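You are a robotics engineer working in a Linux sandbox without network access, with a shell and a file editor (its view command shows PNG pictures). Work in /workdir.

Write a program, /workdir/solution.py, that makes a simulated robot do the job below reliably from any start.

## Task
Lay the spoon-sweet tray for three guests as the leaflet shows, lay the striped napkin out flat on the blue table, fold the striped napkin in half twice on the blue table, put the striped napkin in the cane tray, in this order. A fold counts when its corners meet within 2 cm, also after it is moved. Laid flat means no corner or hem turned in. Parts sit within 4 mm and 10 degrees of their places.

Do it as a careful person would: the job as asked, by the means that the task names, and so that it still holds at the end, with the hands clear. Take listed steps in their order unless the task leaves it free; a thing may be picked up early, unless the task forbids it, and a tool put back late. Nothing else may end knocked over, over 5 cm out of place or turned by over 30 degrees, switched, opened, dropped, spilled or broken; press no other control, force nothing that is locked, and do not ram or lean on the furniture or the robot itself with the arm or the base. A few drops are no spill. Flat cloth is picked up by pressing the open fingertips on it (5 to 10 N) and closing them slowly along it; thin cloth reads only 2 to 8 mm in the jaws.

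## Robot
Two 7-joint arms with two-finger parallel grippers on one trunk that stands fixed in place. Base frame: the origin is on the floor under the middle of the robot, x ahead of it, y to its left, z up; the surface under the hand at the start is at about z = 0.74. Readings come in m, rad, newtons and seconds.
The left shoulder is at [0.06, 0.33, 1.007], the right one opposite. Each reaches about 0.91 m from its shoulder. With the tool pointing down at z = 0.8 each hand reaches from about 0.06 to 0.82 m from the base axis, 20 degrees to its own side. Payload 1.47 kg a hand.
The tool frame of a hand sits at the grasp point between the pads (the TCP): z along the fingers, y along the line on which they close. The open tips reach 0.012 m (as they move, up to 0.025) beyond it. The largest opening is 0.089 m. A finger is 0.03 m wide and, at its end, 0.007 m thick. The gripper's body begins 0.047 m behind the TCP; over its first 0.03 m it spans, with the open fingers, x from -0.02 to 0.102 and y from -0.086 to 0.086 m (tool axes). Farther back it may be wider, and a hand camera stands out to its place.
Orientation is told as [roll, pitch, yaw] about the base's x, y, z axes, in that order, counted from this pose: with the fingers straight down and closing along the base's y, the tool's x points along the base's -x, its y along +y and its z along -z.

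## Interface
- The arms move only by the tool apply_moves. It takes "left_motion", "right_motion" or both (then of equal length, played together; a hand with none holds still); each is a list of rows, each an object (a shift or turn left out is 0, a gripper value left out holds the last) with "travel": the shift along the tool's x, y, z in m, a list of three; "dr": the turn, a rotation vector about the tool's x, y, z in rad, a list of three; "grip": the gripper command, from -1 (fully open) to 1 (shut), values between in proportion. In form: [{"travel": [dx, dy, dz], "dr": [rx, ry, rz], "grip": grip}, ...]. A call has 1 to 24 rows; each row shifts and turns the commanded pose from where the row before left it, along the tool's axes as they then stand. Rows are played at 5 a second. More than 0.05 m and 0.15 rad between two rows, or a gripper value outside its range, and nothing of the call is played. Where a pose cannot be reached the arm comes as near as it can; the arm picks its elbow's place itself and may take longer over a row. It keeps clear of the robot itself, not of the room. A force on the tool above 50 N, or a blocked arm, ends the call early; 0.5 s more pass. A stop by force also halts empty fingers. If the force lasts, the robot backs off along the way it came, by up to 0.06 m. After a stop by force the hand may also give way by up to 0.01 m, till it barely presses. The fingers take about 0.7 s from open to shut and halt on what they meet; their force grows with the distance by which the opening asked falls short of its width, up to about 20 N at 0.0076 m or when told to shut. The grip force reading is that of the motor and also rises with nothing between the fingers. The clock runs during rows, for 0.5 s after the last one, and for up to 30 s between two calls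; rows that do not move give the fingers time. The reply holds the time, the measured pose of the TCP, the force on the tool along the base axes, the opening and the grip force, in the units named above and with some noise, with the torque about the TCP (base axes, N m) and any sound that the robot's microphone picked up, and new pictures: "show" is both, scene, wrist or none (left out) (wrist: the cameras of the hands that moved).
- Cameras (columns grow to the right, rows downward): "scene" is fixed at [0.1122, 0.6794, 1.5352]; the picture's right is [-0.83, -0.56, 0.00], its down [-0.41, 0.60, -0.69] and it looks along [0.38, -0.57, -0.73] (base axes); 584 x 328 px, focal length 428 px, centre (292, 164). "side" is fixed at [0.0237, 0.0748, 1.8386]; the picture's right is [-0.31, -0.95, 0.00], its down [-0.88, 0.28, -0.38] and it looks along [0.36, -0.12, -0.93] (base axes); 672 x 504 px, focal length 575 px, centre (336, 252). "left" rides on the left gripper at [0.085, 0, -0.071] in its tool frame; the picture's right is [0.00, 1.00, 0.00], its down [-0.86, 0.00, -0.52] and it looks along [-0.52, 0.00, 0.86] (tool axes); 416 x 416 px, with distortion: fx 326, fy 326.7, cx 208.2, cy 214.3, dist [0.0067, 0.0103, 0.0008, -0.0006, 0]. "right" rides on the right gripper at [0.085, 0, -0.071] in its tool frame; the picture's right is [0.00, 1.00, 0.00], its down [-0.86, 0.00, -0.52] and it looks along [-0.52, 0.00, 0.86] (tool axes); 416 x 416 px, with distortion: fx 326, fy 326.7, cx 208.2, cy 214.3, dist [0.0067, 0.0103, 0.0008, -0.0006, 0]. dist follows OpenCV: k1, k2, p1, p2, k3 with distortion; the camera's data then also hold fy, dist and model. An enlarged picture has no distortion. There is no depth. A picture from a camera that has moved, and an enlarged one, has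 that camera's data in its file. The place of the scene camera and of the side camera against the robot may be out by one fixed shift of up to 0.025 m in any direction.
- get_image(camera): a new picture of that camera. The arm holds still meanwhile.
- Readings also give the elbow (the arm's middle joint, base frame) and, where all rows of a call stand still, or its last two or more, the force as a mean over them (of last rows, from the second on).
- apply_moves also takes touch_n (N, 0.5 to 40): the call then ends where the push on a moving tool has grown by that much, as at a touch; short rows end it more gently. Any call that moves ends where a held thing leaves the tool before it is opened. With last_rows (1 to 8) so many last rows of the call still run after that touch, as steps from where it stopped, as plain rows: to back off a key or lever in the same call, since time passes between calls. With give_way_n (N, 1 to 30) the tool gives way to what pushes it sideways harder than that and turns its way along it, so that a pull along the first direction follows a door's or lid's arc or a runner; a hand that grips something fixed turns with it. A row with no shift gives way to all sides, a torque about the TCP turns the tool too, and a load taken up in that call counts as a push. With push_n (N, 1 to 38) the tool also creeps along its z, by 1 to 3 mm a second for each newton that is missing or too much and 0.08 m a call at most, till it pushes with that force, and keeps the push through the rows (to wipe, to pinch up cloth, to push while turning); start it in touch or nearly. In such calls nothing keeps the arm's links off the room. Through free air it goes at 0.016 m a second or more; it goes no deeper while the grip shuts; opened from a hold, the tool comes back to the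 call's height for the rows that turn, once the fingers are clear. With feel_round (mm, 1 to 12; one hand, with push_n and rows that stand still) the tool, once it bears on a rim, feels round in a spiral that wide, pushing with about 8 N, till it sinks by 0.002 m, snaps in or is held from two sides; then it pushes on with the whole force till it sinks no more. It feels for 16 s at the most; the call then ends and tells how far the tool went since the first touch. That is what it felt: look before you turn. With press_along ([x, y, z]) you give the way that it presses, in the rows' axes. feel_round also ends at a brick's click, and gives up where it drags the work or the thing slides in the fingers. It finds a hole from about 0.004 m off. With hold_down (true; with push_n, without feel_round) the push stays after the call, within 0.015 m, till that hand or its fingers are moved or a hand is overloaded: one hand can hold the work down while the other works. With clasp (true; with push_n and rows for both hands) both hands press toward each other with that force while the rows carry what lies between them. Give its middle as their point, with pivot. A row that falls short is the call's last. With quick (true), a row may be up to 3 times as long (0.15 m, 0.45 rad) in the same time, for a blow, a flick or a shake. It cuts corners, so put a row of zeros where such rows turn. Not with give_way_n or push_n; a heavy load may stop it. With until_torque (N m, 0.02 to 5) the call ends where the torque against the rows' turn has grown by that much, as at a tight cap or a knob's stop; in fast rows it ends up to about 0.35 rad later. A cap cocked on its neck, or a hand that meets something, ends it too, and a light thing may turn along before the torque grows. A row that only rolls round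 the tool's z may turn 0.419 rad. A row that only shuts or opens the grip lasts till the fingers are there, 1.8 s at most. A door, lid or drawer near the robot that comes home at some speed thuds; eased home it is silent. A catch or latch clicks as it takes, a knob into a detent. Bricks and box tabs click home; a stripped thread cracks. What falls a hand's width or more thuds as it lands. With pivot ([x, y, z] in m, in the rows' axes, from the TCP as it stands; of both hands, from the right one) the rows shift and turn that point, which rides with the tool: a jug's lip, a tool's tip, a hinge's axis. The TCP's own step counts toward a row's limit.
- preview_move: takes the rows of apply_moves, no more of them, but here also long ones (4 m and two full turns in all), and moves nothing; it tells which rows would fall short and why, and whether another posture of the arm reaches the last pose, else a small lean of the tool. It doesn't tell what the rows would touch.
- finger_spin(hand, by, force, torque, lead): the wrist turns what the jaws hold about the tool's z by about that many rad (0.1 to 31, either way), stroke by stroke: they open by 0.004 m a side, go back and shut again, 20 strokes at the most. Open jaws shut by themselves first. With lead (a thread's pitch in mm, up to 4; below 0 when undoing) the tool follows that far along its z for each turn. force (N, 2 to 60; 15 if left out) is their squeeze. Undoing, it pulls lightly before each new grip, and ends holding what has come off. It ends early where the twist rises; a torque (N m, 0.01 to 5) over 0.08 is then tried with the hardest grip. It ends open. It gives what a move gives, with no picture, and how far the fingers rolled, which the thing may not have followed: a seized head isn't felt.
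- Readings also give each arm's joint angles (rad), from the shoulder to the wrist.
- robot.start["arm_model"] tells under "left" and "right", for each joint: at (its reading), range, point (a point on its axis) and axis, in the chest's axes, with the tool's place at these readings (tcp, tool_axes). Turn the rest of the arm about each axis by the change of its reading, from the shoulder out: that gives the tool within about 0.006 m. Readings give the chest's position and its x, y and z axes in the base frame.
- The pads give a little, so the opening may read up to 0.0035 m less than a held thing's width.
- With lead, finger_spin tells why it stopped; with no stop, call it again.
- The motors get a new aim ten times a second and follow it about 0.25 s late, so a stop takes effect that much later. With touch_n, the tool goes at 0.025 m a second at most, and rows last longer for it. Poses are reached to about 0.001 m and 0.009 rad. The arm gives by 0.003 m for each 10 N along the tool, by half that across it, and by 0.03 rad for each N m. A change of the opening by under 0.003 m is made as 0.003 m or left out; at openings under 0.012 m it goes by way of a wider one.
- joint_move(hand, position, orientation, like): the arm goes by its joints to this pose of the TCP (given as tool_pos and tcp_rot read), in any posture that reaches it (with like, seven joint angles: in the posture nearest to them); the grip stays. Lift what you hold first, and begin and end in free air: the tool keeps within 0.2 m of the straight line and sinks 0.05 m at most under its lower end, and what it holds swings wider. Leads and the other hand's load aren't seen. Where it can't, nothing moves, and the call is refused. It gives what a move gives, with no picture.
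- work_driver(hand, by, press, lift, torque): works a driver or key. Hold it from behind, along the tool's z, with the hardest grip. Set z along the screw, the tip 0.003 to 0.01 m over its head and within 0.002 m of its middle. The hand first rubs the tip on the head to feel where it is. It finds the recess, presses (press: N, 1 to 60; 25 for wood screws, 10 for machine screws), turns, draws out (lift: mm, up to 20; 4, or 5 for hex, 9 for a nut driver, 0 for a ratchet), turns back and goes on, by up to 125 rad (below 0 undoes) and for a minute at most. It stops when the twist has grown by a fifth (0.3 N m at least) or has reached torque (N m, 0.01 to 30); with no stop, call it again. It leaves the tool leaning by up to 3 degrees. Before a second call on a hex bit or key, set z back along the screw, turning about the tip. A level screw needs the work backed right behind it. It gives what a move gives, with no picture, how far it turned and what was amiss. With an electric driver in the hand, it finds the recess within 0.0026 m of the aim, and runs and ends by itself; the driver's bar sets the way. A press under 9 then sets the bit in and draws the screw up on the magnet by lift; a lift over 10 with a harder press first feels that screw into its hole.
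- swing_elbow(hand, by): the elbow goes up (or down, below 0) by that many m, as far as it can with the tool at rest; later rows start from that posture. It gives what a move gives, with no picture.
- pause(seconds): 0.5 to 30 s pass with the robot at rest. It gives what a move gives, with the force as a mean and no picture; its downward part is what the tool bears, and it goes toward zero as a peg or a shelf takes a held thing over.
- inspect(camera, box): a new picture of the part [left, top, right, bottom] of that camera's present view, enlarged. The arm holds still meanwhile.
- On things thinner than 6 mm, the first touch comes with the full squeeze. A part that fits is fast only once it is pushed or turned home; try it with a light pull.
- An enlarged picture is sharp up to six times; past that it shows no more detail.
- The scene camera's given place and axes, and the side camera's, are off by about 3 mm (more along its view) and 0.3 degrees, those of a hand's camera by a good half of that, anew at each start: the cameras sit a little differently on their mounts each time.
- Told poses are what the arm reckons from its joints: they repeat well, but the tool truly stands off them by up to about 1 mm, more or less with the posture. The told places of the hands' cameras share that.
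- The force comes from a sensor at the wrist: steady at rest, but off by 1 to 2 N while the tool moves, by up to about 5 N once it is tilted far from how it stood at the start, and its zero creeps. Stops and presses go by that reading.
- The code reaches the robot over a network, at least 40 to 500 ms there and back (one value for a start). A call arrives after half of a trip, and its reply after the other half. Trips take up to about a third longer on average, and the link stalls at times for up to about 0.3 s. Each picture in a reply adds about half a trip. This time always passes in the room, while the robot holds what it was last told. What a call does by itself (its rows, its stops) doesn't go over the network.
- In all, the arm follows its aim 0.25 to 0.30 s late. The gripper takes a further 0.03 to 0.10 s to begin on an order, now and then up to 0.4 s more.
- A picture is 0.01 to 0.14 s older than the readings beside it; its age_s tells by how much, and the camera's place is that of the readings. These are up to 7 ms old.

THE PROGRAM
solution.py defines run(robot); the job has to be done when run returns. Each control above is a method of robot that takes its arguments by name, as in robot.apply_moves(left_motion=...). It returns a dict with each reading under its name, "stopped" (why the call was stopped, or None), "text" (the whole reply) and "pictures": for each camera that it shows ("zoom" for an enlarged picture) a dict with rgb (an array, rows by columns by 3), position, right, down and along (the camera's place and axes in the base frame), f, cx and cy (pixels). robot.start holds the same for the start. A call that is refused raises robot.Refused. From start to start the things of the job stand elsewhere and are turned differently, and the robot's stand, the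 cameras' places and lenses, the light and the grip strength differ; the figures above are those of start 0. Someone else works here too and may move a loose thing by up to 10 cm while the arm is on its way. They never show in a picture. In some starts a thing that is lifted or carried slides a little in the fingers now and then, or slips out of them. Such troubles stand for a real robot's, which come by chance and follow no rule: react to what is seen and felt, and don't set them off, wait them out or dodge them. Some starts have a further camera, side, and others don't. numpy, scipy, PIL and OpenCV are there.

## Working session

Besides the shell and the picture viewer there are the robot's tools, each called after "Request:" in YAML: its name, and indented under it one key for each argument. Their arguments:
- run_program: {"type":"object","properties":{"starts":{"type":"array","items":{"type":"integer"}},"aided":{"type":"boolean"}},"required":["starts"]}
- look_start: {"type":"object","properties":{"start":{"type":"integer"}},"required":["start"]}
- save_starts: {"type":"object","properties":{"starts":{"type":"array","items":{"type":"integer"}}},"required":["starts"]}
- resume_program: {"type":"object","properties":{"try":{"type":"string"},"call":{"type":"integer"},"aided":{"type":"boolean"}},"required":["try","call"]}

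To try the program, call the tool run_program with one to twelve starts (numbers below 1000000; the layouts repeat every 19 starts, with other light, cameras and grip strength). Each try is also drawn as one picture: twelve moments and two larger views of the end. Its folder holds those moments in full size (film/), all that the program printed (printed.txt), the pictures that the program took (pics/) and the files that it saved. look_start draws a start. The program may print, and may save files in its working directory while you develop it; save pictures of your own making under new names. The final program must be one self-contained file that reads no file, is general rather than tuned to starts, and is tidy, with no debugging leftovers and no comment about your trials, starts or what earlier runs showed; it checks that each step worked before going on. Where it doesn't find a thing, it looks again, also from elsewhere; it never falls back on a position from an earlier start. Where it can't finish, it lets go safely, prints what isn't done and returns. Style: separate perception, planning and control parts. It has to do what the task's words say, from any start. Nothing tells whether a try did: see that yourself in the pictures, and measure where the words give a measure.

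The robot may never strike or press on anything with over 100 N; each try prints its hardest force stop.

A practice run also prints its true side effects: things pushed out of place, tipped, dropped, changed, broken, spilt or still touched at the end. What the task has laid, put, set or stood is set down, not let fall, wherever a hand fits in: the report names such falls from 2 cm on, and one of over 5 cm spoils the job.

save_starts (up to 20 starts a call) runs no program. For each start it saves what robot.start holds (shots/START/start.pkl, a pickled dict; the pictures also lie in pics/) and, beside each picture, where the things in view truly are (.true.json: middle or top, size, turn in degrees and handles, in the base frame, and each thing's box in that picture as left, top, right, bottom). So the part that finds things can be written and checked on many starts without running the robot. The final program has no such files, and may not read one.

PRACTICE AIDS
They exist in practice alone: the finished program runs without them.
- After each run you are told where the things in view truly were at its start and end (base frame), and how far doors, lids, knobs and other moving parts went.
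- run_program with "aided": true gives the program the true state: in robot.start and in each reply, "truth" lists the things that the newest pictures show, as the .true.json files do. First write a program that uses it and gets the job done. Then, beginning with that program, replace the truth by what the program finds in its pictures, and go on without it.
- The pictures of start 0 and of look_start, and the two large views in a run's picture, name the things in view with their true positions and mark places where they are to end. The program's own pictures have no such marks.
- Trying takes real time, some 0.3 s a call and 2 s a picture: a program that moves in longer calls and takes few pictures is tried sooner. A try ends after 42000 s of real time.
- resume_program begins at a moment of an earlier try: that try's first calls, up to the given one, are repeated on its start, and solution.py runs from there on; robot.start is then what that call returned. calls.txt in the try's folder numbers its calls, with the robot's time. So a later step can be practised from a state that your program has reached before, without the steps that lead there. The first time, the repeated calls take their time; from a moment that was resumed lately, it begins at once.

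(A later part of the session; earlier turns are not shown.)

```bash
cd /workdir; cat dev/p3_planning.py
```

```text
# ======================================================================================
# Planning
# ======================================================================================

PARKED = {"left": Pose([0.25, 0.62, 1.10], 4.1), "right": Pose([0.25, -0.62, 1.10], 2.2)}
SURVEY_SPOTS = {"left": [(0.38, 0.32), (0.38, 0.08), (0.62, 0.08), (0.62, 0.32), (0.62, 0.55), (0.38, 0.55)],
                "right": [(0.38, -0.45), (0.62, -0.45), (0.62, -0.18), (0.38, -0.18)]}
TILTS = (0.0, -0.2, 0.2, -0.4, 0.4, -0.55)
TILT_COST = 5.0


@dataclass
class Grip:
    """How a kind is held: its width, the room left on each side before and after, and how high the fingertips are."""
    width: float
    room_before: float
    room_after: float
    tips_at: float

    def opening(self, room):
        return self.width + 2 * room

    def holds(self, opening):
        return abs(opening - self.width + 0.0015) < 0.004


GRIPS = {"jar": Grip(0.049, 0.008, 0.004, 0.032), "glass": Grip(0.0475, 0.008, 0.004, 0.047),
         "dish": Grip(0.058, 0.007, 0.003, 0.018), "fork": Grip(0.0105, 0.01, 0.007, 0.072)}


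def hand_points(opening):
    """Points on the outside of fingers, gripper, camera and wrist, in the tool's frame."""
    tip = tip_length(opening)
    points = [(x, side * min(opening / 2 + out, 0.086), tip - back) for side in (-1, 1) for x in (-0.015, 0, 0.015)
              for out, back in ((0, 0), (0.007, 0), (0.013, 0.01), (0.013, 0.025), (0.014, 0.04),
                                (0.022, 0.052), (0.034, 0.064), (0.048, 0.078))]
    points += [(x, y, -0.047) for x in (-0.022, 0, 0.022) for y in np.linspace(-0.05, 0.05, 5)]
    points += [(x, y, z) for x, z in ((-0.046, -0.07), (0.068, -0.06), (0.09, -0.052), (0.103, -0.075))
               for y in (-0.018, 0, 0.018)]
    points += [(*(0.055 * heading(angle)), z) for angle in np.arange(8) * np.pi / 4 for z in (-0.11, -0.17, -0.24)]
    return np.array(points)


def clearance(poses, body, solids):
    """For each pose, the least distance from points that ride with the tool to the solids."""
    points = np.array([pose.p + body @ pose.R.T for pose in poses])
    least = np.full(len(poses), 1.0)
    for solid in solids:
        if solid.gap(np.array([pose.xy for pose in poses])).min() > 0.2:
            continue
        gap, over = solid.gap(points), points[..., 2] - TABLE_Z - solid.lift - solid.kind.height
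        apart = np.hypot(np.maximum(gap, 0), np.maximum(over, 0)) + np.minimum(np.maximum(gap, over), 0)
        least = np.minimum(least, apart.min(1))
    return least


def apart_from(solids, thing):
    """The solids without the thing itself, what it stands on, and the forks in its row."""
    return [solid for solid in solids if solid.gap(thing.xy) > (0.05 if solid.kind is thing.kind is FORK else 0)]


def grasp_pose(thing, yaw, tilt):
    grip = GRIPS[thing.kind.name]
    rise = (tip_length(grip.width) if abs(tilt) < 0.3 or grip.tips_at < 0.02 else 0.018) * np.cos(tilt)
    rise += 0.015 * abs(np.sin(tilt)) * (grip.tips_at < 0.02)
    return Pose(lifted(thing.xy, thing.lift + grip.tips_at + rise), yaw, heading(yaw) * tilt)


def best_grasp(hand, thing, tilt, room, solids):
    """The cheapest way to have the open jaws around a thing, and its cost."""
    yaws = thing.yaw + np.arange(0, 2 * np.pi, np.pi if thing.kind is FORK else np.pi / 36)
    poses = [grasp_pose(thing, yaw, tilt) for yaw in yaws]
    reach = np.array([min(reach_margin(hand, pose), reach_margin(hand, pose.moved(up=0.11))) for pose in poses])
    clear = clearance(poses, hand_points(GRIPS[thing.kind.name].opening(room)), apart_from(solids, thing))
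    twist = np.array([abs(arm_posture(hand, pose)[2] - np.pi) for pose in poses])
    in_row = [solid.xy - thing.xy for solid in solids if solid.kind is thing.kind is FORK and dist(solid.xy, thing.xy) < 0.06]
    hidden = np.array([any(offset @ heading(yaw) < -0.01 for offset in in_row) for yaw in yaws])
    cost = (2e4 * np.maximum(0.015 - clear, 0) ** 2 + 50 * (clear < 0.001) + 40 * np.maximum(0.03 - reach, 0)
            + 1000 * (reach < 0) + 0.1 * twist + TILT_COST * abs(tilt) + 2 * hidden)
    return poses[cost.argmin()], cost.min()


@dataclass
class Transfer:
    hand: str
    tilt: float
    pick: Pose
    place: Pose
    cost: float


def plan_transfer(part, goal, solids, hands=HANDS):
    """Chooses the hand, its tilt, and how it stands at a part and at the part's goal."""
    grip, plans = GRIPS[part.kind.name], []
    for tilt in TILTS:
        if plans and min(plan.cost for plan in plans) < 2 * TILT_COST * abs(tilt):
            continue
        for hand in hands:
            pick, pick_cost = best_grasp(hand, part, tilt, grip.room_before, solids)
            place, place_cost = best_grasp(hand, goal, tilt, grip.room_after, apart_from(solids, part))
            plans.append(Transfer(hand, tilt, pick, place, pick_cost + place_cost + 0.3 * (hand == "right")))
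    return min(plans, key=lambda plan: plan.cost)


def plan_route(hand, start, goal, body, solids, margin=0.02):
    """Poses that lead up, across and down, no higher than the things in between ask for."""
    goal = wound(hand, goal)
    count = int(max(dist(start.xy, goal.xy) / 0.02, abs(goal.yaw - start.yaw) / 0.2)) + 2
    line = [start.mix(goal, t) for t in np.linspace(0, 1, count)]
    nearest = min(0.26, *(dist(pose.xy, SHOULDER[hand][:2]) for pose in (start, goal)))
    for i, pose in enumerate(line):
        out = pose.xy - SHOULDER[hand][:2]
        line[i] = pose.moved(unit(out) * max(nearest - np.linalg.norm(out), 0))
    height = min(start.height, goal.height)
    while height < 0.36 and clearance([pose.at_height(height) for pose in line], body, solids).min() < margin:
        height += 0.01
    first, last = max(start.height, height), max(goal.height, height)
    across = [line[i].at_height(first + (last - first) * i / (count - 1)) for i in (*range(0, count - 1, 6), count - 1)]
    return across + [goal]


def survey_pose(hand, spot, slant):
    return viewing_pose(lifted(spot, 0), 0.47, bearing(spot - SHOULDER[hand][:2]) + np.pi, slant, 0.08)


def calibration_poses(hand, tray, solids):
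    """Upright poses over the tray, at two heights and turned both ways."""
    out = tray.xy - SHOULDER[hand][:2]
    for radius, low in itertools.product(np.arange(min(np.linalg.norm(out), 0.68), 0.3, -0.01), (0.11, 0.15, 0.19)):
        spot = SHOULDER[hand][:2] + unit(out) * radius
        poses = [Pose(lifted(spot, low + rise), bearing(out) + turn * np.pi)
                 for turn, rise in ((0.5, 0.13), (0.5, 0.0), (1.0, 0.0), (1.5, 0.0), (1.5, 0.13))]
        if (min(reach_margin(hand, pose) for pose in poses) > 0.01
                and clearance(poses, hand_points(MAX_OPENING), solids).min() > 0.015):
            break
    return poses
```

```bash
cd /workdir; cat dev/p2_perception.py
```

```text
# ======================================================================================
# Perception
# ======================================================================================

BRIGHTNESS = np.array([1.0, 1.0, 1.0]) / 3
WARMTH = np.array([1.0, 0.0, -1.0])
TABLE_TINT = np.array([-0.27, 0.0, 0.03])


class View:
    """A hand camera's picture in log colours, with the table's colour as zero.
    `tint` stands in for that colour where the picture shows too little of the table."""

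    def __init__(self, picture, hand, tool, opening, mount, tint=TABLE_TINT):
        self.picture, self.hand, self.tool = picture, hand, tool
        self.remount(mount)
        rgb = np.log(picture["rgb"].astype(np.float32) + 8)
        self.clear = np.ones(rgb.shape[:2], np.uint8)
        for side in (-1, 1):
            self.hide(tool.p + finger_corners(opening, side) @ tool.R.T)
        teal = rgb[..., 1] - rgb[..., 0]
        blue = (teal > 0.08) & (rgb[..., 2] - rgb[..., 0] > -0.08) & (self.clear > 0)
        if blue.sum() > 2000:
            table = np.median(rgb[blue & (teal > np.percentile(teal[blue], 75) - 0.08)], 0)
        else:
            table = np.median(rgb[..., 1]) + tint
        self.colour, self.tint = (rgb - table).astype(np.float32), table - table[1]

    def remount(self, mount):
        """Corrects the told camera place by a shift and a turn in the camera's own axes."""
        told = np.array([self.picture[axis] for axis in ("right", "down", "along")]).T
        self.eye = np.array(self.picture["position"]) + told @ mount[:3]
        self.axes = told @ rotation(mount[3:])

    def project(self, points):
        """Pixel columns and rows of points; far outside the picture for points behind the camera."""
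        p = self.picture
        local = (np.asarray(points, float) - self.eye) @ self.axes
        depth = np.maximum(local[..., 2], 1e-3)
        x, y = local[..., 0] / depth, local[..., 1] / depth
        k1, k2, p1, p2, _ = p.get("dist", np.zeros(5))
        r2 = np.minimum(x * x + y * y, 1.5)
        gain = 1 + k1 * r2 + k2 * r2 * r2
        x, y = x * gain + 2 * p1 * x * y + p2 * (r2 + 2 * x * x), y * gain + p1 * (r2 + 2 * y * y) + 2 * p2 * x * y
        uv = np.stack([p["cx"] + p["f"] * x, p["cy"] + p.get("fy", p["f"]) * y], -1) - 0.5
        return np.where(local[..., 2:] > 1e-3, np.clip(uv, -5000, 5000), -5000)

    def hide(self, corners):
        """Marks the part of the picture that a body with these corners covers."""
        corners = corners[(corners - self.eye) @ self.axes[:, 2] > 0.01]
        if len(corners) > 2:
            cv2.fillConvexPoly(self.clear, cv2.convexHull(self.project(corners).round().astype(np.int32)), 0)

    def without(self, things):
        """The same view with all that these things cover hidden."""
        view = copy.copy(self)
        view.clear = self.clear.copy()
        for thing in things:
            view.hide(thing.corners(0.002))
        return view

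    def sees(self, points):
        """The share of these points that is in sight."""
        return self.sample(np.reshape(points, (1, -1, 3)))[1].mean()

    def sample(self, points):
        """Colours at a two-dimensional array of points, and where they are in sight."""
        uv = self.project(points).astype(np.float32)
        colour = cv2.remap(self.colour, uv, None, cv2.INTER_LINEAR, borderMode=cv2.BORDER_REPLICATE)
        return colour, cv2.remap(self.clear, uv, None, cv2.INTER_NEAREST) > 0


def finger_corners(opening, side):
    tip = tip_length(opening)
    return np.array([[x, side * (opening / 2 + y), tip - z] for x in (-0.017, 0.017)
                     for y, z in ((-0.001, -0.002), (0.009, -0.002), (-0.001, 0.045), (0.03, 0.045))])


@dataclass
class Edge:
    """A level edge of a thing, in the thing's frame. `contrast` weighs the colours so that they rise outward.
    An edge that tops a `wall` is sharp only where that wall faces away from the camera."""
    points: np.ndarray
    normals: np.ndarray
    contrast: np.ndarray
    height: float
    wall: bool = False


def rings(circles, contrast, height, count=32):
    normals = heading(np.arange(count) * 2 * np.pi / count).T
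    return Edge(np.vstack([np.array([x, y]) + r * normals for x, y, r in circles]),
                np.tile(normals, (len(circles), 1)), np.array(contrast), height)


def frames(centres, half, contrast, height, spacing, wall=False):
    points, normals = [], []
    for centre, axis, side in itertools.product(centres, (0, 1), (-1, 1)):
        normal = side * np.eye(2)[axis]
        count = max(2, round(2 * half[1 - axis] / spacing))
        for along in np.linspace(-1, 1, count + 2)[1:-1] * half[1 - axis]:
            points.append(np.array(centre) + normal * half[axis] + np.eye(2)[1 - axis] * along)
            normals.append(normal)
    return Edge(np.array(points), np.array(normals), np.array(contrast), height, wall)


@dataclass
class Kind:
    """What one kind of thing looks like, and the room it takes: a box with rounded corners."""
    name: str
    half: tuple
    radius: float
    height: float
    warmth: tuple = (0.0, 0.0)
    least_match: float = 0.5
    period: float = 0.0
    edges: list = field(default_factory=list)


@dataclass(eq=False)
class Thing:
    kind: Kind
    xy: np.ndarray
    yaw: float = 0.0
    lift: float = 0.0
    score: float = 0.0

    def outward(self, points):
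        """Points of the thing's frame in the base frame."""
        return self.xy + np.asarray(points) @ turn2(self.yaw).T

    def inward(self, points):
        return (np.asarray(points)[..., :2] - self.xy) @ turn2(self.yaw)

    def gap(self, points):
        """Level distance of points from the thing; below zero inside it."""
        over = np.abs(self.inward(points)) - self.kind.half
        return np.linalg.norm(np.maximum(over, 0), axis=-1) + np.minimum(over.max(-1), 0) - self.kind.radius

    def corners(self, margin=0.0):
        around = heading(np.arange(0.5, 12) * np.pi / 6).T
        outline = self.outward(np.sign(around) * self.kind.half + around * (self.kind.radius + margin))
        return np.vstack([lifted(outline, self.lift + h) for h in (0.0, self.kind.height + margin)])


CORK_TOP, POCKET_FLOOR, RACK_TOP = 0.016, 0.008, 0.042
POCKETS = {"jar": [(0.1, 0.0359)],
           "glass": [(x, 0.0359) for x in (0.025, -0.04, -0.105)],
           "dish": [(x, -0.0341) for x in (0.025, -0.04, -0.105)]}
POCKET_RADIUS = {"jar": 0.0258, "glass": 0.0211, "dish": 0.0191}
SLOTS = [(-0.024, 0.0), (0.0, 0.0), (0.024, 0.0)]
RACK_AT = np.array([0.0991, -0.0357])
LIGHTER, COOLER = np.array([0.5, 0.5, 0.0]), np.array([-0.7, 0.0, 0.7])

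TRAY = Kind("serving tray", (0.145, 0.075), 0.0, 0.022, (0.5, 3.0), 0.3, 2 * np.pi,
            [rings([(*xy, POCKET_RADIUS[name]) for name in POCKETS for xy in POCKETS[name]], LIGHTER, CORK_TOP, count=20),
             frames([(0, 0)], (0.1446, 0.0747), (-0.4, 0.0, 1.0), 0.0208, 0.008, wall=True),
             frames([RACK_AT], (0.0357, 0.0107), (0.0, -1.0, 0.15), RACK_TOP - 0.0004, 0.004),
             frames(RACK_AT + SLOTS, (0.0051, 0.0025), LIGHTER, RACK_TOP, 0.003)])
JAR = Kind("jar", (0, 0), 0.0245, 0.068, (0.7, 3.0), 0.3, 0.0, [rings([(0, 0, 0.0225)], (-0.9, 0.0, 0.1), 0.0675)])
GLASS = Kind("glass", (0, 0), 0.024, 0.075, (-0.25, 0.4), 0.2, 0.0,
             [rings([(0, 0, 0.0218)], -LIGHTER, 0.075), rings([(0, 0, 0.0239)], LIGHTER, 0.075)])
DISH = Kind("dish", (0, 0), 0.029, 0.032, (0.22, 0.95), 0.4, 0.0, [rings([(0, 0, 0.0263)], (-0.9, -0.3, 0.5), 0.0313)])
BLOCK = Kind("fork block", (0.042, 0.022), 0.0, 0.034, (0.6, 3.0), 0.35, np.pi,
             [frames([(0, 0)], (0.042, 0.022), COOLER, 0.0074, 0.003)])
BASKET = Kind("cane tray", (0.095, 0.095), 0.0, 0.022, (0.35, 3.0), 0.5, np.pi / 2,
              [frames([(0, 0)], (0.095, 0.095), COOLER, 0.022, 0.008, wall=True)])
LEAFLET = Kind("leaflet", (0.1, 0.21), 0.0, 0.0, (0.25, 3.0), 0.25, 2 * np.pi,
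               [Edge(np.array([(-0.1, y) for y in np.linspace(-0.205, 0.205, 60)]), np.tile((-1.0, 0.0), (60, 1)),
                     np.array([-0.2, -0.4, -0.4]), 0.002)])
RACK = Kind("rack", (0.036, 0.0105), 0.0, RACK_TOP, period=np.pi,
            edges=[frames([(0, 0)], (0.0357, 0.0107), (0.0, -1.0, 0.15), RACK_TOP - 0.0004, 0.004),
                   frames(SLOTS, (0.0051, 0.0025), LIGHTER, RACK_TOP, 0.003)])
POCKET = {name: Kind("pocket", (0, 0), radius, CORK_TOP, edges=[rings([(0, 0, radius)], LIGHTER, CORK_TOP)])
          for name, radius in POCKET_RADIUS.items()}
FORK = Kind("fork", (0.0, 0.004), 0.0055, 0.104)
FORK_FOOT_IN_BLOCK, FORK_FOOT_IN_RACK = 0.008, 0.016
PART_COUNTS = ((JAR, 1), (DISH, 3), (GLASS, 3))


class Grid:
    """Square cells over a part of the table; rows run along x."""

    def __init__(self, low, high, cell):
        self.low, self.cell = np.array(low, float), cell
        self.shape = tuple(np.ceil((np.array(high) - low) / cell).astype(int))
        self.xy = self.low + np.moveaxis(np.indices(self.shape), 0, -1) * cell

    @staticmethod
    def around(xy, reach, cell):
        return Grid(np.array(xy) - reach, np.array(xy) + reach, cell)

    def read(self, layer, points):
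        index = np.clip(np.round((np.asarray(points)[..., :2] - self.low) / self.cell).astype(int), 0, np.array(self.shape) - 1)
        return layer[index[..., 0], index[..., 1]]


def edge_field(views, grid, edge):
    """The direction of an edge's colour step at each cell, as the mean over the views that see the cell."""
    total, count = np.zeros(grid.shape + (2,), np.float32), np.zeros(grid.shape, np.float32)
    for view in views:
        colour, seen = view.sample(lifted(grid.xy, edge.height))
        shade = (colour @ edge.contrast).astype(np.float32)
        step = np.stack([cv2.Sobel(shade, -1, 0, 1), cv2.Sobel(shade, -1, 1, 0)], -1) / 4
        seen = cv2.erode(seen.astype(np.uint8), None)
        total += step * (seen / np.sqrt((step ** 2).sum(-1) + 0.12 ** 2))[..., None]
        count += seen
    return total / np.maximum(count, 1)[..., None]


def colour_field(views, grid, height, test):
    """At each cell, the share of the views seeing it in which its colour passes a test."""
    total, count = np.zeros(grid.shape, np.float32), np.zeros(grid.shape, np.float32)
    for view in views:
        colour, seen = view.sample(lifted(grid.xy, height))
        total += seen * test(colour)
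        count += seen
    return total / np.maximum(count, 1)


def gather(layer, offsets, weights, cell):
    """At each cell, the weighted mean of a layer at these offsets from it."""
    cells = np.round(offsets / cell).astype(int)
    middle = np.abs(cells).max()
    kernel = np.zeros((2 * middle + 1,) * 2, np.float32)
    np.add.at(kernel, tuple(cells.T + middle), weights / len(cells))
    return cv2.filter2D(layer, -1, kernel, borderType=cv2.BORDER_CONSTANT)


def find(views, kind, grid, table, count=1, yaws=None, taken=()):
    """The places on the table, best first, where a kind's edges and colour match and no `taken` thing stands."""
    edges = kind.edges[:2]
    if yaws is None:
        yaws = np.arange(0, max(kind.period, 1e-6), 1.5 * grid.cell / (np.hypot(*kind.half) + kind.radius))
    fields = [edge_field(views, grid, edge) for edge in edges]
    top = colour_field(views, grid, kind.height, lambda c: (c @ WARMTH > kind.warmth[0]) & (c @ WARMTH < kind.warmth[1]))
    spots = np.mgrid[-1:1:7j, -1:1:7j].reshape(2, -1).T * (0.7 * np.array(kind.half) + 0.55 * kind.radius)
    best, best_yaw = np.zeros(grid.shape), np.zeros(grid.shape)
    for yaw in yaws:
        turn = turn2(yaw)
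        score = sum(gather(steps[..., axis], edge.points @ turn.T, edge.normals @ turn[axis], grid.cell)
                    for edge, steps in zip(edges, fields) for axis in (0, 1)) / len(edges)
        score *= gather(top, spots @ turn.T, 1.0, grid.cell)
        best_yaw[score > best] = yaw
        best = np.maximum(best, score)
    best[table.gap(grid.xy) > 0.005] = 0
    found = []
    while len(found) < count:
        for thing in (*taken, *found[-1:]):
            best[thing.gap(grid.xy) < 0.7 * (min(kind.half) + kind.radius)] = 0
        cell = np.unravel_index(best.argmax(), grid.shape)
        if best[cell] < kind.least_match:
            break
        found.append(fit(views, Thing(kind, grid.xy[cell], best_yaw[cell])))
        found[-1].match = best[cell]
    return found


def sight_edges(view, thing, reach):
    """Looks for the thing's edges within reach of where they should be.
    Gives the model's points, normals and heights, the rays on which they were found, and how many are in sight."""
    offsets = np.linspace(-reach, reach, 33)
    pixel = dist(view.eye, lifted(thing.xy, thing.lift + thing.kind.height)) / view.picture["f"]
    blur = max(0.6 * pixel / (offsets[1] - offsets[0]), 0.7)
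    columns, in_sight = [], 0
    for edge in thing.kind.edges:
        points, normals = thing.outward(edge.points), edge.normals @ turn2(thing.yaw).T
        line = lifted(points[:, None] + offsets[:, None] * normals[:, None], thing.lift + edge.height)
        colour, seen = view.sample(line)
        seen = seen.all(1) & ~(edge.wall & (((view.eye[:2] - points) * normals).sum(1) > 0))
        step = ndimage.gaussian_filter1d(colour @ edge.contrast, blur, axis=1, order=1, mode="nearest")
        peak, rows = step.argmax(1), np.arange(len(points))
        good = seen & (peak > 0) & (peak < len(offsets) - 1) & (step[rows, peak] * blur > 0.015)
        rays = (line[rows, peak] - view.eye) @ view.axes
        columns.append([a[good] for a in (edge.points, edge.normals, np.full(len(points), edge.height), rays)])
        in_sight += seen.sum()
    return [np.concatenate(parts) for parts in zip(*columns)], in_sight


def misfit(view, sighting, thing):
    """How far the sighted edges lie outside the thing's, in pixels."""
    points, normals, heights, rays = sighting
    rays = rays @ view.axes.T
    rays = rays * ((TABLE_Z + thing.lift + heights - view.eye[2]) / rays[:, 2])[:, None]
    off = ((thing.inward(view.eye + rays) - points) * normals).sum(1)
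    return off * view.picture["f"] / np.linalg.norm(rays, axis=1)


FREE, UNTURNED = (20, 20, 2), (300, 300, 1000)
MOUNT_TRUST = (400, 400, 400, 200, 200, 200)


def fit(views, guess, reaches=(0.006, 0.003, 0.002), trust=FREE, mount=None):
    """Moves a thing onto its edges in the views; its score is the share of the edge points in sight that agree.
    `trust` weighs the guess's x, y and yaw. With `mount`, the camera's correction is fitted too, in place."""
    def placed(x):
        return Thing(guess.kind, guess.xy + x[:2], guess.yaw + x[2] * (guess.kind.period > 0), guess.lift)

    def residuals(x):
        if mount is not None:
            mount[:] = x[3:]
            for view in views:
                view.remount(mount)
        return np.concatenate([misfit(view, s, placed(x)) for view, (s, _) in zip(views, sightings)] + [x * prior])

    x = np.concatenate([np.zeros(3), [] if mount is None else mount])
    prior = np.array(trust + MOUNT_TRUST)[:len(x)]
    for reach in reaches:
        sightings = [sight_edges(view, placed(x), reach) for view in views]
        x = optimize.least_squares(residuals, x, loss="cauchy", f_scale=max(0.6, 200 * reach), x_scale=1 / prior).x
    thing = placed(x)
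    agreeing = (np.abs(residuals(x)[:-len(x)]) < 1.5).sum()
    thing.score = agreeing / max(sum(n for _, n in sightings), min(40, 0.4 * sum(len(e.points) for e in guess.kind.edges)))
    return thing


def box_round(points):
    """The smallest rectangle round points of the table."""
    centre, size, angle = cv2.minAreaRect(points.astype(np.float32))
    return Thing(Kind("box", np.array(size) / 2, 0.0, 0.0), np.array(centre), np.radians(angle))


def is_table(colour):
    return (np.abs(colour @ WARMTH) < 0.22) & (np.abs(colour @ [-0.5, 1.0, -0.5]) < 0.12)


def find_table(views, grid):
    """The table top, as the box around the largest patch of its colour."""
    blue = ndimage.binary_opening(colour_field(views, grid, 0.0, is_table) > 0.7, iterations=3)
    labels, _ = ndimage.label(blue)
    return box_round(grid.xy[labels == np.argmax(np.bincount(labels[blue]))])


class Scene:
    """What is known about the things on the table."""
    AREA = (0.12, -0.74), (1.0, 0.82)

    def __init__(self):
        self.table = self.tray = self.block = self.basket = self.leaflet = self.napkin = None
        self.loose, self.seated = [], []
        self.forks_in_block, self.forks_in_rack = list(SLOTS), []

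    def seat(self, kind, place):
        return Thing(kind, self.tray.outward(place), self.tray.yaw, POCKET_FLOOR)

    def rack(self):
        return Thing(RACK, self.tray.outward(RACK_AT), self.tray.yaw)

    def block_fork(self, slot):
        return Thing(FORK, self.block.outward(slot), self.block.yaw, FORK_FOOT_IN_BLOCK)

    def rack_fork(self, slot):
        return Thing(FORK, self.tray.outward(RACK_AT + slot), self.tray.yaw, FORK_FOOT_IN_RACK)

    def standing(self):
        """The things that stand on the table itself."""
        return [thing for thing in (self.tray, self.basket, self.leaflet, self.block, *self.loose) if thing]

    def upright(self):
        """The parts that can hide something of the tray or the fork block."""
        return (self.loose + [self.seat(*seat) for seat in self.seated]
                + [self.block_fork(slot) for slot in self.forks_in_block if self.block]
                + [self.rack_fork(slot) for slot in self.forks_in_rack])

    def solids(self):
        """All that a hand has to keep clear of."""
        solids = self.upright() + [thing for thing in (self.tray, self.block, self.basket) if thing]
        if self.tray:
            solids.append(self.rack())
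        if self.leaflet:
            solids += [Thing(Kind("leaflet", (0.1 - 0.015 * step, 0.215), 0.0, 0.046 * (step + 1)),
                             self.leaflet.outward((0.015 * step, 0)), self.leaflet.yaw) for step in range(6)]
        return solids

    def survey(self, views):
        """Finds all things anew in views from high up. Tells whether nothing is missing."""
        def best(kind, cell, count=1, yaws=None):
            return find(views, kind, Grid(*self.AREA, cell), self.table, count, yaws, self.standing())

        self.table = find_table(views, Grid(*self.AREA, 0.004))
        known, self.loose = (self.tray, self.basket, self.leaflet, self.block), []
        self.tray = self.block = self.basket = self.leaflet = None
        near = None if known[0] is None else known[0].yaw + np.arange(-1, 1, 0.03)
        self.tray = (best(TRAY, 0.003, yaws=near) or known[:1])[0]
        self.basket = (best(BASKET, 0.003) or known[1:2])[0]
        self.leaflet = (best(LEAFLET, 0.004, yaws=np.arange(-0.8, 0.8, 0.025)) or known[2:3])[0]
        near = None if known[3] is None else known[3].yaw + np.arange(-1.5, 1.5, 0.06)
        self.block = (best(BLOCK, 0.002, yaws=near) or known[3:])[0]
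        for kind, count in PART_COUNTS:
            self.loose += best(kind, 0.0015, count - sum(seat[0] is kind for seat in self.seated))
        cloth = Cloth(views, Grid(*self.AREA, 0.002), self)
        self.napkin = cloth.centre if cloth.found else self.napkin
        return all((self.tray, self.basket, self.block, cloth.found)) and len(self.loose) + len(self.seated) == 7

    def refresh(self, view, thing, held=(), least_shift=0.0):
        """Brings a thing up to date from a close view, also if it was moved. Tells whether it was found.
        From a view that is too poor for fine work, shifts under `least_shift` are not believed."""
        views = [view.without([other for other in (*self.upright(), *held) if other is not thing])]
        found = fit(views, thing, (0.009, 0.004, 0.002))
        if found.score < 0.7:
            yaws = thing.yaw + np.arange(-0.8, 0.8, 0.03) if thing.kind.period else None
            grid = Grid.around(thing.xy, 0.15 + np.hypot(*thing.kind.half), 0.003 if thing.kind.half[0] > 0.05 else 0.0015)
            others = [other for other in self.standing() if other is not thing]
            found = max([found, *find(views, thing.kind, grid, self.table, 1, yaws, others)], key=lambda t: t.score)
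        note('   refresh', thing.kind.name, found.xy, found.xy - thing.xy, found.yaw - thing.yaw, found.score)
        if found.score >= 0.5 and dist(found.xy, thing.xy) >= least_shift:
            thing.xy, thing.yaw = found.xy, found.yaw
        return found.score >= 0.5

    def align_tray(self, view, landmark, held):
        """Shifts the tray by what a view shows of one of its pockets or its rack. Tells whether that was seen."""
        found = fit([view.without([*self.upright(), held])], landmark, (0.006, 0.003, 0.0015), UNTURNED)
        note('   align', (found.xy - landmark.xy) * 1000, found.score)
        if found.score >= 0.65:
            self.tray.xy = self.tray.xy + found.xy - landmark.xy
        return found.score >= 0.65
```

```bash
cd /workdir; cat dev/t5.py dev/t9.py dev/lib.py; for s in 160 164 165 168 169; do echo == $s; grep -E "^(SNAP|FOLD|SETBACK)" runs/031_start$s/log.txt | cut -c1-150; done
```

```text
# offline: Cloth on SNAP pictures: t5.py cols size run:names
import sys,re,time; sys.path.insert(0,'/workdir/dev')
from lib import *
def scene_of(d):
    f=d+'/scene.pk'; S=Scene()
    if os.path.exists(f): S.__dict__.update(pickle.load(open(f,'rb')))
    else:
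        S.survey([load(p) for p in sorted(glob.glob(d+'/c*.pkl'))[:10]]); pickle.dump(S.__dict__,open(f,'wb'))
    return S
def draw(v,c,truth,label,size,marks=()):
    g=Grid.around(c.centre if c.found else c.grid.xy.mean((0,1)),0.19,0.19*2/size)
    o=cv2.remap(v.picture['rgb'],v.project(lifted(g.xy,0.001)).astype(np.float32),None,cv2.INTER_LINEAR)[size-1::-1,size-1::-1].copy()
    def px(p): q=size-1-(np.array(p[:2])-g.low)/g.cell; return (int(round(q[1])),int(round(q[0])))
    if c.found:
        for t in c.tips(): cv2.line(o,px(t.xy),px(t.xy+0.012*t.outward),(255,255,255),1); cv2.putText(o,'%.1f %.2f'%(t.turn,t.likeness),px(t.xy+0.02*t.outward+[0,0.03]),0,0.36,(255,255,255),1)
        label+=' s%.2f m%.0f%s'%(c.share,1000*min(c.misshape(s) for s in ((.27,.27),(.27,.135),(.135,.135))),'' if c.whole else ' CUT')
    if truth:
        for i,p in enumerate(truth['own_corners']): cv2.circle(o,px(p),3,(255,255,0),1); cv2.putText(o,'%d'%i,px(np.add(p[:2],[-0.012,0])),0,0.36,(255,255,0),1)
        label+=' T%.2f'%truth['lies_open']
    for P in marks: cv2.polylines(o,[np.array([px(p) for p in P])],False,(0,255,0),1)
    cv2.putText(o,label,(3,13),0,0.4,(255,255,255),1)
    return o
if __name__=='__main__':
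    cols,size=int(sys.argv[1]),int(sys.argv[2]); T=[]
    for a in sys.argv[3:]:
        pat,names=a.split(':')
        for d in sorted(glob.glob(f'/workdir/runs/{pat}'),key=lambda s:int(s.split('start')[-1])):
            S=scene_of(d); S.basket=None if 0 else S.basket
            for nm,n in [l.split()[1:3] for l in open(d+'/log.txt') if l.startswith('SNAP') and re.fullmatch(names,l.split()[1])]:
                v=load(f'{d}/c{int(n):03d}.pkl'); t=[t for t in v.truth if t['name']=='striped napkin'][0]
                k=[t for t in v.truth if t['name']=='cane tray']
                if k: S.basket.xy=np.array((k[0].get('top') or k[0]['centre'])[:2])
                t0=time.time(); c=Cloth([v],Grid.around(t['centre'][:2],0.28,0.001),S); T.append(draw(v,c,t,d.split('start')[-1]+' '+nm,size)); t1=time.time()-t0
    print(t1); montage(T,cols)
# flaw measure against the truth: t9.py 'run*' 
import sys,re; sys.path.insert(0,'/workdir/dev')
from t5 import *
rows=[]
for d in sorted(sum([glob.glob(f'/workdir/runs/{p}') for p in sys.argv[1:]],[])):
    S=None
    for l in open(d+'/log.txt'):
        if not l.startswith('SNAP view'): continue
        n=int(l.split()[2]); v=load(f'{d}/c{n:03d}.pkl'); t=[t for t in v.truth if t['name']=='striped napkin'][0]
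        C=np.array(t['own_corners']); D=sorted(dist(C[i],C[j]) for i in range(4) for j in range(i)); T=t['lies_open']
        k=0 if T>0.9 else 1 if D[1]<0.05 and D[2]>0.22 else 2 if D[5]<0.07 else None
        if k is None: continue
        S=S or scene_of(d); kk=[q for q in v.truth if q['name']=='cane tray']
        if kk: S.basket.xy=np.array((kk[0].get('top') or kk[0]['centre'])[:2])
        c=Cloth([v],Grid.around(t['centre'][:2],0.28,0.001),S)
        if not c.found: print("not found",d,n); continue
        f=c.flaw(SHAPES[k]); r=c.rectangle(SHAPES[k])
        if k==0: e=np.linalg.norm(np.abs(r.inward(C))-0.136,axis=1).max()
        else: e=D[1] if k==1 else D[5]
        rows.append((k,round(e*1000),d[-3:],n,round(f.depth*1000),round(f.excess*1000),round((C[:,2].max()-.74)*1000),np.round(np.sort(c.box().kind.half)*2000).astype(int).tolist()))
for k in range(3): print(k,' | '.join('e%d %s#%d d%d x%d z%d %s'%(*r[1:7],r[7] if k else '') for r in sorted(rows) if r[0]==k)); print()
import glob,pickle,sys,os
_src=''.join(open(f).read() for f in sorted(glob.glob('/workdir/dev/p[0-9]*.py'),key=lambda f:f.replace('_','0')))
def note(*a): print(*a)
exec(compile(_src,'src','exec'))
np.set_printoptions(precision=4,suppress=True,linewidth=200)
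def load(f,mount=np.zeros(6)):
    p=pickle.load(open(f,'rb')); h=p['camera']
    class R: start=p['readings']
    A=Arms(R); v=View(p,h,A.pose(h),A.opening(h),mount); v.file=f; v.truth=p['truth']; return v
def views(d,mount=np.zeros(6)): return [load(f,mount) for f in sorted(glob.glob(f'/workdir/runs/{d}/c*.pkl'))]
def known(V,name):
    o={}
    for v in V:
        for t in v.truth or []:
            if t['name']==name and 'centre' in t: o[tuple(t['centre'])]=t
    return list(o.values())
def montage(T,cols,out='/workdir/v/a.png'):
    T=list(T)
    while len(T)%cols: T.append(T[0]*0)
    cv2.imwrite(out,np.vstack([np.hstack(T[i:i+cols]) for i in range(0,len(T),cols)])[...,::-1])
def plane(v,o,a,b,ha,hb,res,step=0.01,grid=0.3):
    S,T=np.meshgrid(np.arange(-ha,ha,res),np.arange(hb,-hb,-res))
    uv=v.project(np.array(o)+S[...,None]*np.array(a)+T[...,None]*np.array(b)).astype(np.float32)
    im=cv2.remap(v.picture['rgb'],uv,None,cv2.INTER_CUBIC); ov=im.copy()
    for k in range(-40,41):
        u=int(round((k*step+ha)/res)); w=int(round((hb-k*step)/res)); col=(255,0,0) if k==0 else (255,255,0) if k%5==0 else (255,255,255)
        cv2.line(ov,(u,0),(u,5000),col,1); cv2.line(ov,(0,w),(5000,w),col,1)
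    return cv2.addWeighted(im,1-grid,ov,grid,0)
def overlay(v,things,scale=1.0,label=''):
    im=v.picture['rgb'].copy(); im[v.clear==0]=(im[v.clear==0]*0.6+(0,0,60)).astype(np.uint8); im=cv2.resize(im,None,fx=scale,fy=scale,interpolation=cv2.INTER_CUBIC if scale>=1 else cv2.INTER_AREA)
    for t in things:
        (pts,nrm,h,rays),n=sight_edges(v,t,0.002); r=misfit(v,(pts,nrm,h,rays),t)
        for e in t.kind.edges:
            P=t.outward(e.points); N=e.normals@turn2(t.yaw).T; H=t.lift+e.height
            for u in v.project(lifted(P,H)): cv2.circle(im,tuple(((u+0.5)*scale).astype(int).tolist()),1,(255,0,0),-1)
        for u,a in zip(v.project(lifted(t.outward(pts),h+t.lift)),r): cv2.circle(im,tuple(((u+0.5)*scale).astype(int).tolist()),1,(0,255,0) if abs(a)<1.5 else (255,255,0),-1)
    cv2.putText(im,v.file.split('/')[-1][:-4]+' '+label,(4,14),0,0.45,(255,255,0),1)
    return im
def refreshes(d,pat='*'):
    out=[]
    for f in sorted(glob.glob(f'/workdir/runs/{d}/f[0-9]*_{pat}.pk')):
        r=pickle.load(open(f,'rb')); v=load(f'/workdir/runs/{d}/c{r["n"]:03d}.pkl'); v.eye,v.axes=r['eye'],r['axes']
        m=copy.copy(v); m.clear=np.unpackbits(r['clear'])[:416*416].reshape(416,416); r['v'],r['m']=v,m; r['chain']=v.picture['chain']; out.append(r)
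    return out
KINDS={k.name:k for k in (TRAY,JAR,GLASS,DISH,BLOCK,BASKET)}
== 160
SNAP view 310 share 0.34 mis [134, 113, 54] T 0.32 [55, 182, 105, 188, 224, 170] z [1 1 1 1]
SNAP view 327 share 0.47 mis [130, 35, 105] T 0.44 [143, 227, 114, 241, 245, 286] z [1 6 1 1]
SNAP view 347 share 0.66 mis [141, 110, 122] T 0.62 [230, 218, 31, 253, 263, 237] z [5 4 1 1]
SNAP view 365 share 0.88 mis [70, 134, 144] T 0.83 [271, 269, 161, 262, 298, 373] z [1 1 1 1]
SNAP view 382 share 0.99 mis [26, 134, 135] T 0.94 [271, 270, 267, 262, 373, 384] z [1 1 3 1]
SNAP view 401 share 1.04 mis [9, 137, 138] T 0.98 [275, 274, 274, 271, 389, 385] z [4 1 2 1]
FOLD Line(0.479 -0.097 y1.56 s0.257 h0.100 t0.0) Line(0.483 -0.082 y1.56 s0.254 h0.008 t0.5) 0.0126
SNAP view 416 share 0.54 mis [136, 10, 145] T 0.51 [264, 32, 272, 7, 280, 257] z [ 1  1 15  2]
FOLD Line(0.482 -0.026 y-0.06 s0.127 h0.100 t0.0) Line(0.530 -0.027 y0.19 s0.124 h0.008 t-0.5) 0.0142
SNAP view 431 share 0.31 mis [162, 131, 50] T 0.29 [65, 53, 12, 54, 65, 45] z [1 1 2 3]
SNAP view 449 share 0.44 mis [189, 65, 149] T 0.42 [73, 248, 50, 236, 285, 198] z [20  1  3  5]
SNAP view 467 share 0.97 mis [23, 138, 141] T 0.92 [276, 269, 244, 275, 376, 376] z [1 1 1 7]
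SNAP view 486 share 1.01 mis [16, 136, 137] T 0.94 [259, 273, 268, 266, 378, 376] z [1 1 8 2]
SNAP view 504 share 1.00 mis [15, 131, 135] T 0.95 [268, 266, 257, 272, 374, 378] z [1 1 2 2]
SNAP view 526 share 1.00 mis [15, 128, 139] T 0.93 [259, 273, 265, 266, 374, 378] z [1 1 1 3]
SNAP view 543 share 0.95 mis [26, 132, 135] T 0.89 [270, 254, 255, 272, 364, 378] z [1 1 1 2]
== 164
SNAP view 289 share 0.34 mis [144, 128, 56] T 0.33 [55, 153, 119, 139, 199, 123] z [ 1  1  1 29]
SNAP view 300 share 0.46 mis [151, 99, 84] T 0.44 [57, 209, 185, 218, 263, 193] z [15  1  1  1]
SNAP view 317 share 0.86 mis [55, 125, 139] T 0.81 [217, 226, 240, 275, 335, 340] z [1 3 1 1]
SNAP view 335 share 1.03 mis [15, 132, 142] T 0.97 [267, 261, 260, 277, 374, 379] z [ 1  8 12  1]
SNAP view 352 share 1.03 mis [14, 134, 141] T 0.98 [270, 264, 258, 276, 378, 377] z [ 1  8 11  1]
SNAP view 369 share 1.04 mis [6, 138, 141] T 0.99 [271, 272, 273, 277, 389, 384] z [2 5 6 1]
FOLD Line(0.476 -0.171 y-1.20 s0.255 h0.100 t0.0) Line(0.454 -0.061 y-1.45 s0.252 h0.008 t0.5) 0.0094
SNAP view 384 share 0.53 mis [135, 8, 143] T 0.51 [271, 10, 273, 4, 274, 270] z [ 3 11  1  1]
FOLD Line(0.457 -0.115 y0.14 s0.129 h0.100 t0.0) Line(0.519 -0.139 y0.14 s0.126 h0.008 t-0.5) 0.0086
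SNAP view 401 share 0.30 mis [147, 136, 28] T 0.29 [14, 58, 37, 33, 48, 46] z [5 1 0 3]
SETBACK the jaws missed it
SNAP view 415 share 0.29 mis [148, 141, 39] T 0.29 [20, 62, 30, 35, 44, 55] z [5 1 1 4]
SNAP view 435 share 0.26 mis [200, 113, 65] T 0.26 [117, 58, 25, 154, 167, 38] z [2 0 3 1]
SETBACK the jaws missed it
SNAP view 449 share 0.27 mis [198, 116, 63] T 0.26 [125, 59, 25, 161, 173, 39] z [1 0 1 1]
SETBACK the jaws missed it
SNAP view 466 share 0.27 mis [199, 114, 64] T 0.26 [126, 59, 27, 161, 173, 38] z [2 0 1 1]
SETBACK the jaws missed it
SNAP view 482 share 0.27 mis [200, 113, 65] T 0.26 [126, 59, 26, 162, 174, 39] z [1 0 1 1]
SETBACK the jaws missed it
SNAP view 497 share 0.27 mis [199, 115, 64] T 0.27 [128, 59, 26, 163, 175, 38] z [1 0 1 1]
SETBACK the jaws missed it
== 165
SETBACK it slipped in the fingers
SETBACK it does not go in
SETBACK it slipped in the fingers
SETBACK it is not to be seen
SETBACK it is not to be seen
SETBACK it is not to be seen
SNAP view 546 share 0.33 mis [135, 122, 52] T 0.31 [47, 179, 104, 186, 211, 176] z [2 1 1 1]
SNAP view 558 share 0.33 mis [158, 106, 43] T 0.31 [50, 210, 95, 196, 220, 208] z [1 1 1 1]
SNAP view 579 share 0.78 mis [114, 122, 151] T 0.74 [258, 246, 102, 250, 349, 213] z [10  1  1  1]
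SNAP view 601 share 0.86 mis [62, 113, 132] T 0.82 [258, 245, 182, 262, 328, 340] z [9 4 1 1]
SNAP view 620 share 1.03 mis [12, 136, 139] T 0.98 [267, 265, 271, 275, 385, 377] z [4 9 1 1]
FOLD Line(0.409 -0.299 y0.51 s0.254 h0.100 t0.0) Line(0.393 -0.185 y0.76 s0.251 h0.008 t-0.5) 0.0042
SNAP view 637 share 0.51 mis [141, 37, 146] T 0.5 [7, 269, 4, 270, 274, 265] z [6 1 1 2]
SNAP view 648 share 0.38 mis [135, 122, 64] T 0.36 [8, 182, 14, 173, 187, 168] z [6 1 1 1]
SETBACK the jaws missed it
SNAP view 669 share 0.36 mis [151, 127, 57] T 0.35 [20, 186, 14, 169, 183, 172] z [1 1 1 1]
SNAP view 691 share 0.36 mis [232, 97, 181] T 0.34 [182, 158, 165, 153, 305, 37] z [ 1 15  1  1]
SNAP view 703 share 0.35 mis [241, 106, 151] T 0.34 [181, 185, 173, 161, 297, 33] z [ 2 15  2  3]
SNAP view 725 share 0.39 mis [163, 163, 173] T 0.38 [224, 239, 236, 224, 305, 11] z [13 20  4  9]
SNAP view 745 share 0.45 mis [167, 167, 192] T 0.43 [242, 244, 244, 265, 327, 24] z [ 1 15  1 12]
SNAP view 766 share 0.98 mis [23, 121, 131] T 0.93 [239, 252, 253, 245, 372, 326] z [11 10  1  1]
SNAP view 788 share 1.02 mis [22, 127, 138] T 0.97 [243, 254, 261, 254, 377, 338] z [12 12  1  0]
== 168
SETBACK it slipped in the fingers
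SETBACK it is not to be seen
SETBACK it is not to be seen
SETBACK it is not to be seen
SETBACK it is not to be seen
SETBACK it is not to be seen
SETBACK it is not to be seen
SNAP view 481 share 0.34 mis [132, 126, 52] T 0.31 [53, 172, 141, 139, 217, 130] z [1 1 1 1]
SNAP view 500 share 0.54 mis [132, 132, 204] T 0.51 [249, 226, 205, 234, 334, 26] z [ 7  1 23  3]
SNAP view 518 share 0.87 mis [74, 124, 139] T 0.84 [262, 258, 265, 194, 368, 322] z [ 3  1 15  1]
SNAP view 535 share 1.00 mis [21, 129, 135] T 0.95 [263, 250, 269, 262, 378, 360] z [1 1 8 1]
SNAP view 553 share 1.04 mis [19, 138, 140] T 0.99 [262, 253, 272, 275, 383, 368] z [1 1 9 1]
SNAP view 570 share 1.03 mis [20, 137, 140] T 0.98 [259, 254, 271, 276, 381, 367] z [1 1 8 1]
SNAP view 587 share 1.03 mis [21, 137, 140] T 0.99 [257, 255, 272, 275, 380, 368] z [1 1 8 1]
SNAP view 604 share 1.04 mis [22, 137, 141] T 0.99 [260, 254, 273, 277, 384, 369] z [1 1 8 1]
SNAP view 624 share 1.04 mis [21, 137, 143] T 0.99 [264, 251, 272, 278, 385, 367] z [1 1 8 1]
SNAP view 641 share 1.04 mis [19, 137, 142] T 0.99 [263, 253, 272, 278, 384, 368] z [1 1 8 1]
SNAP view 658 share 1.04 mis [20, 137, 141] T 0.99 [264, 253, 272, 277, 384, 369] z [1 1 8 1]
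SNAP view 675 share 1.04 mis [20, 138, 141] T 0.98 [258, 253, 273, 277, 381, 368] z [1 1 8 1]
SNAP view 692 share 1.03 mis [20, 137, 141] T 0.98 [259, 255, 272, 275, 380, 369] z [1 1 8 1]
SNAP view 709 share 1.03 mis [22, 137, 142] T 0.99 [256, 253, 272, 276, 379, 368] z [1 1 8 1]
== 169
SNAP view 249 share 0.33 mis [139, 120, 46] T 0.31 [60, 172, 111, 182, 225, 154] z [1 1 1 1]
SNAP view 261 share 0.35 mis [143, 117, 49] T 0.31 [71, 176, 112, 186, 233, 162] z [7 1 1 1]
SNAP view 278 share 0.54 mis [111, 52, 132] T 0.51 [139, 246, 114, 220, 250, 278] z [1 1 4 1]
SNAP view 297 share 0.84 mis [67, 95, 138] T 0.79 [209, 264, 171, 260, 327, 318] z [ 2  1  1 20]
SNAP view 318 share 0.94 mis [47, 133, 143] T 0.89 [264, 264, 220, 258, 378, 332] z [ 1 13  8 10]
SNAP view 337 share 0.97 mis [27, 131, 132] T 0.92 [263, 267, 232, 215, 346, 342] z [ 1  4  8 10]
SNAP view 357 share 1.01 mis [26, 122, 139] T 0.95 [260, 272, 243, 261, 386, 345] z [1 4 3 9]
SNAP view 377 share 0.97 mis [25, 119, 136] T 0.91 [226, 267, 243, 257, 356, 347] z [1 6 4 9]
SNAP view 394 share 0.99 mis [31, 115, 138] T 0.93 [222, 274, 241, 254, 350, 351] z [1 5 4 9]
SNAP view 411 share 0.99 mis [35, 118, 141] T 0.93 [217, 277, 246, 254, 353, 350] z [1 5 3 9]
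SNAP view 431 share 1.00 mis [34, 119, 142] T 0.94 [232, 277, 245, 257, 365, 350] z [1 5 3 9]
SNAP view 448 share 1.00 mis [32, 119, 140] T 0.94 [225, 277, 245, 254, 356, 352] z [1 6 3 9]
SNAP view 468 share 1.00 mis [34, 118, 142] T 0.96 [228, 277, 245, 255, 360, 351] z [1 6 3 9]
SNAP view 485 share 0.99 mis [31, 117, 141] T 0.94 [220, 277, 244, 254, 355, 350] z [1 6 3 9]
```

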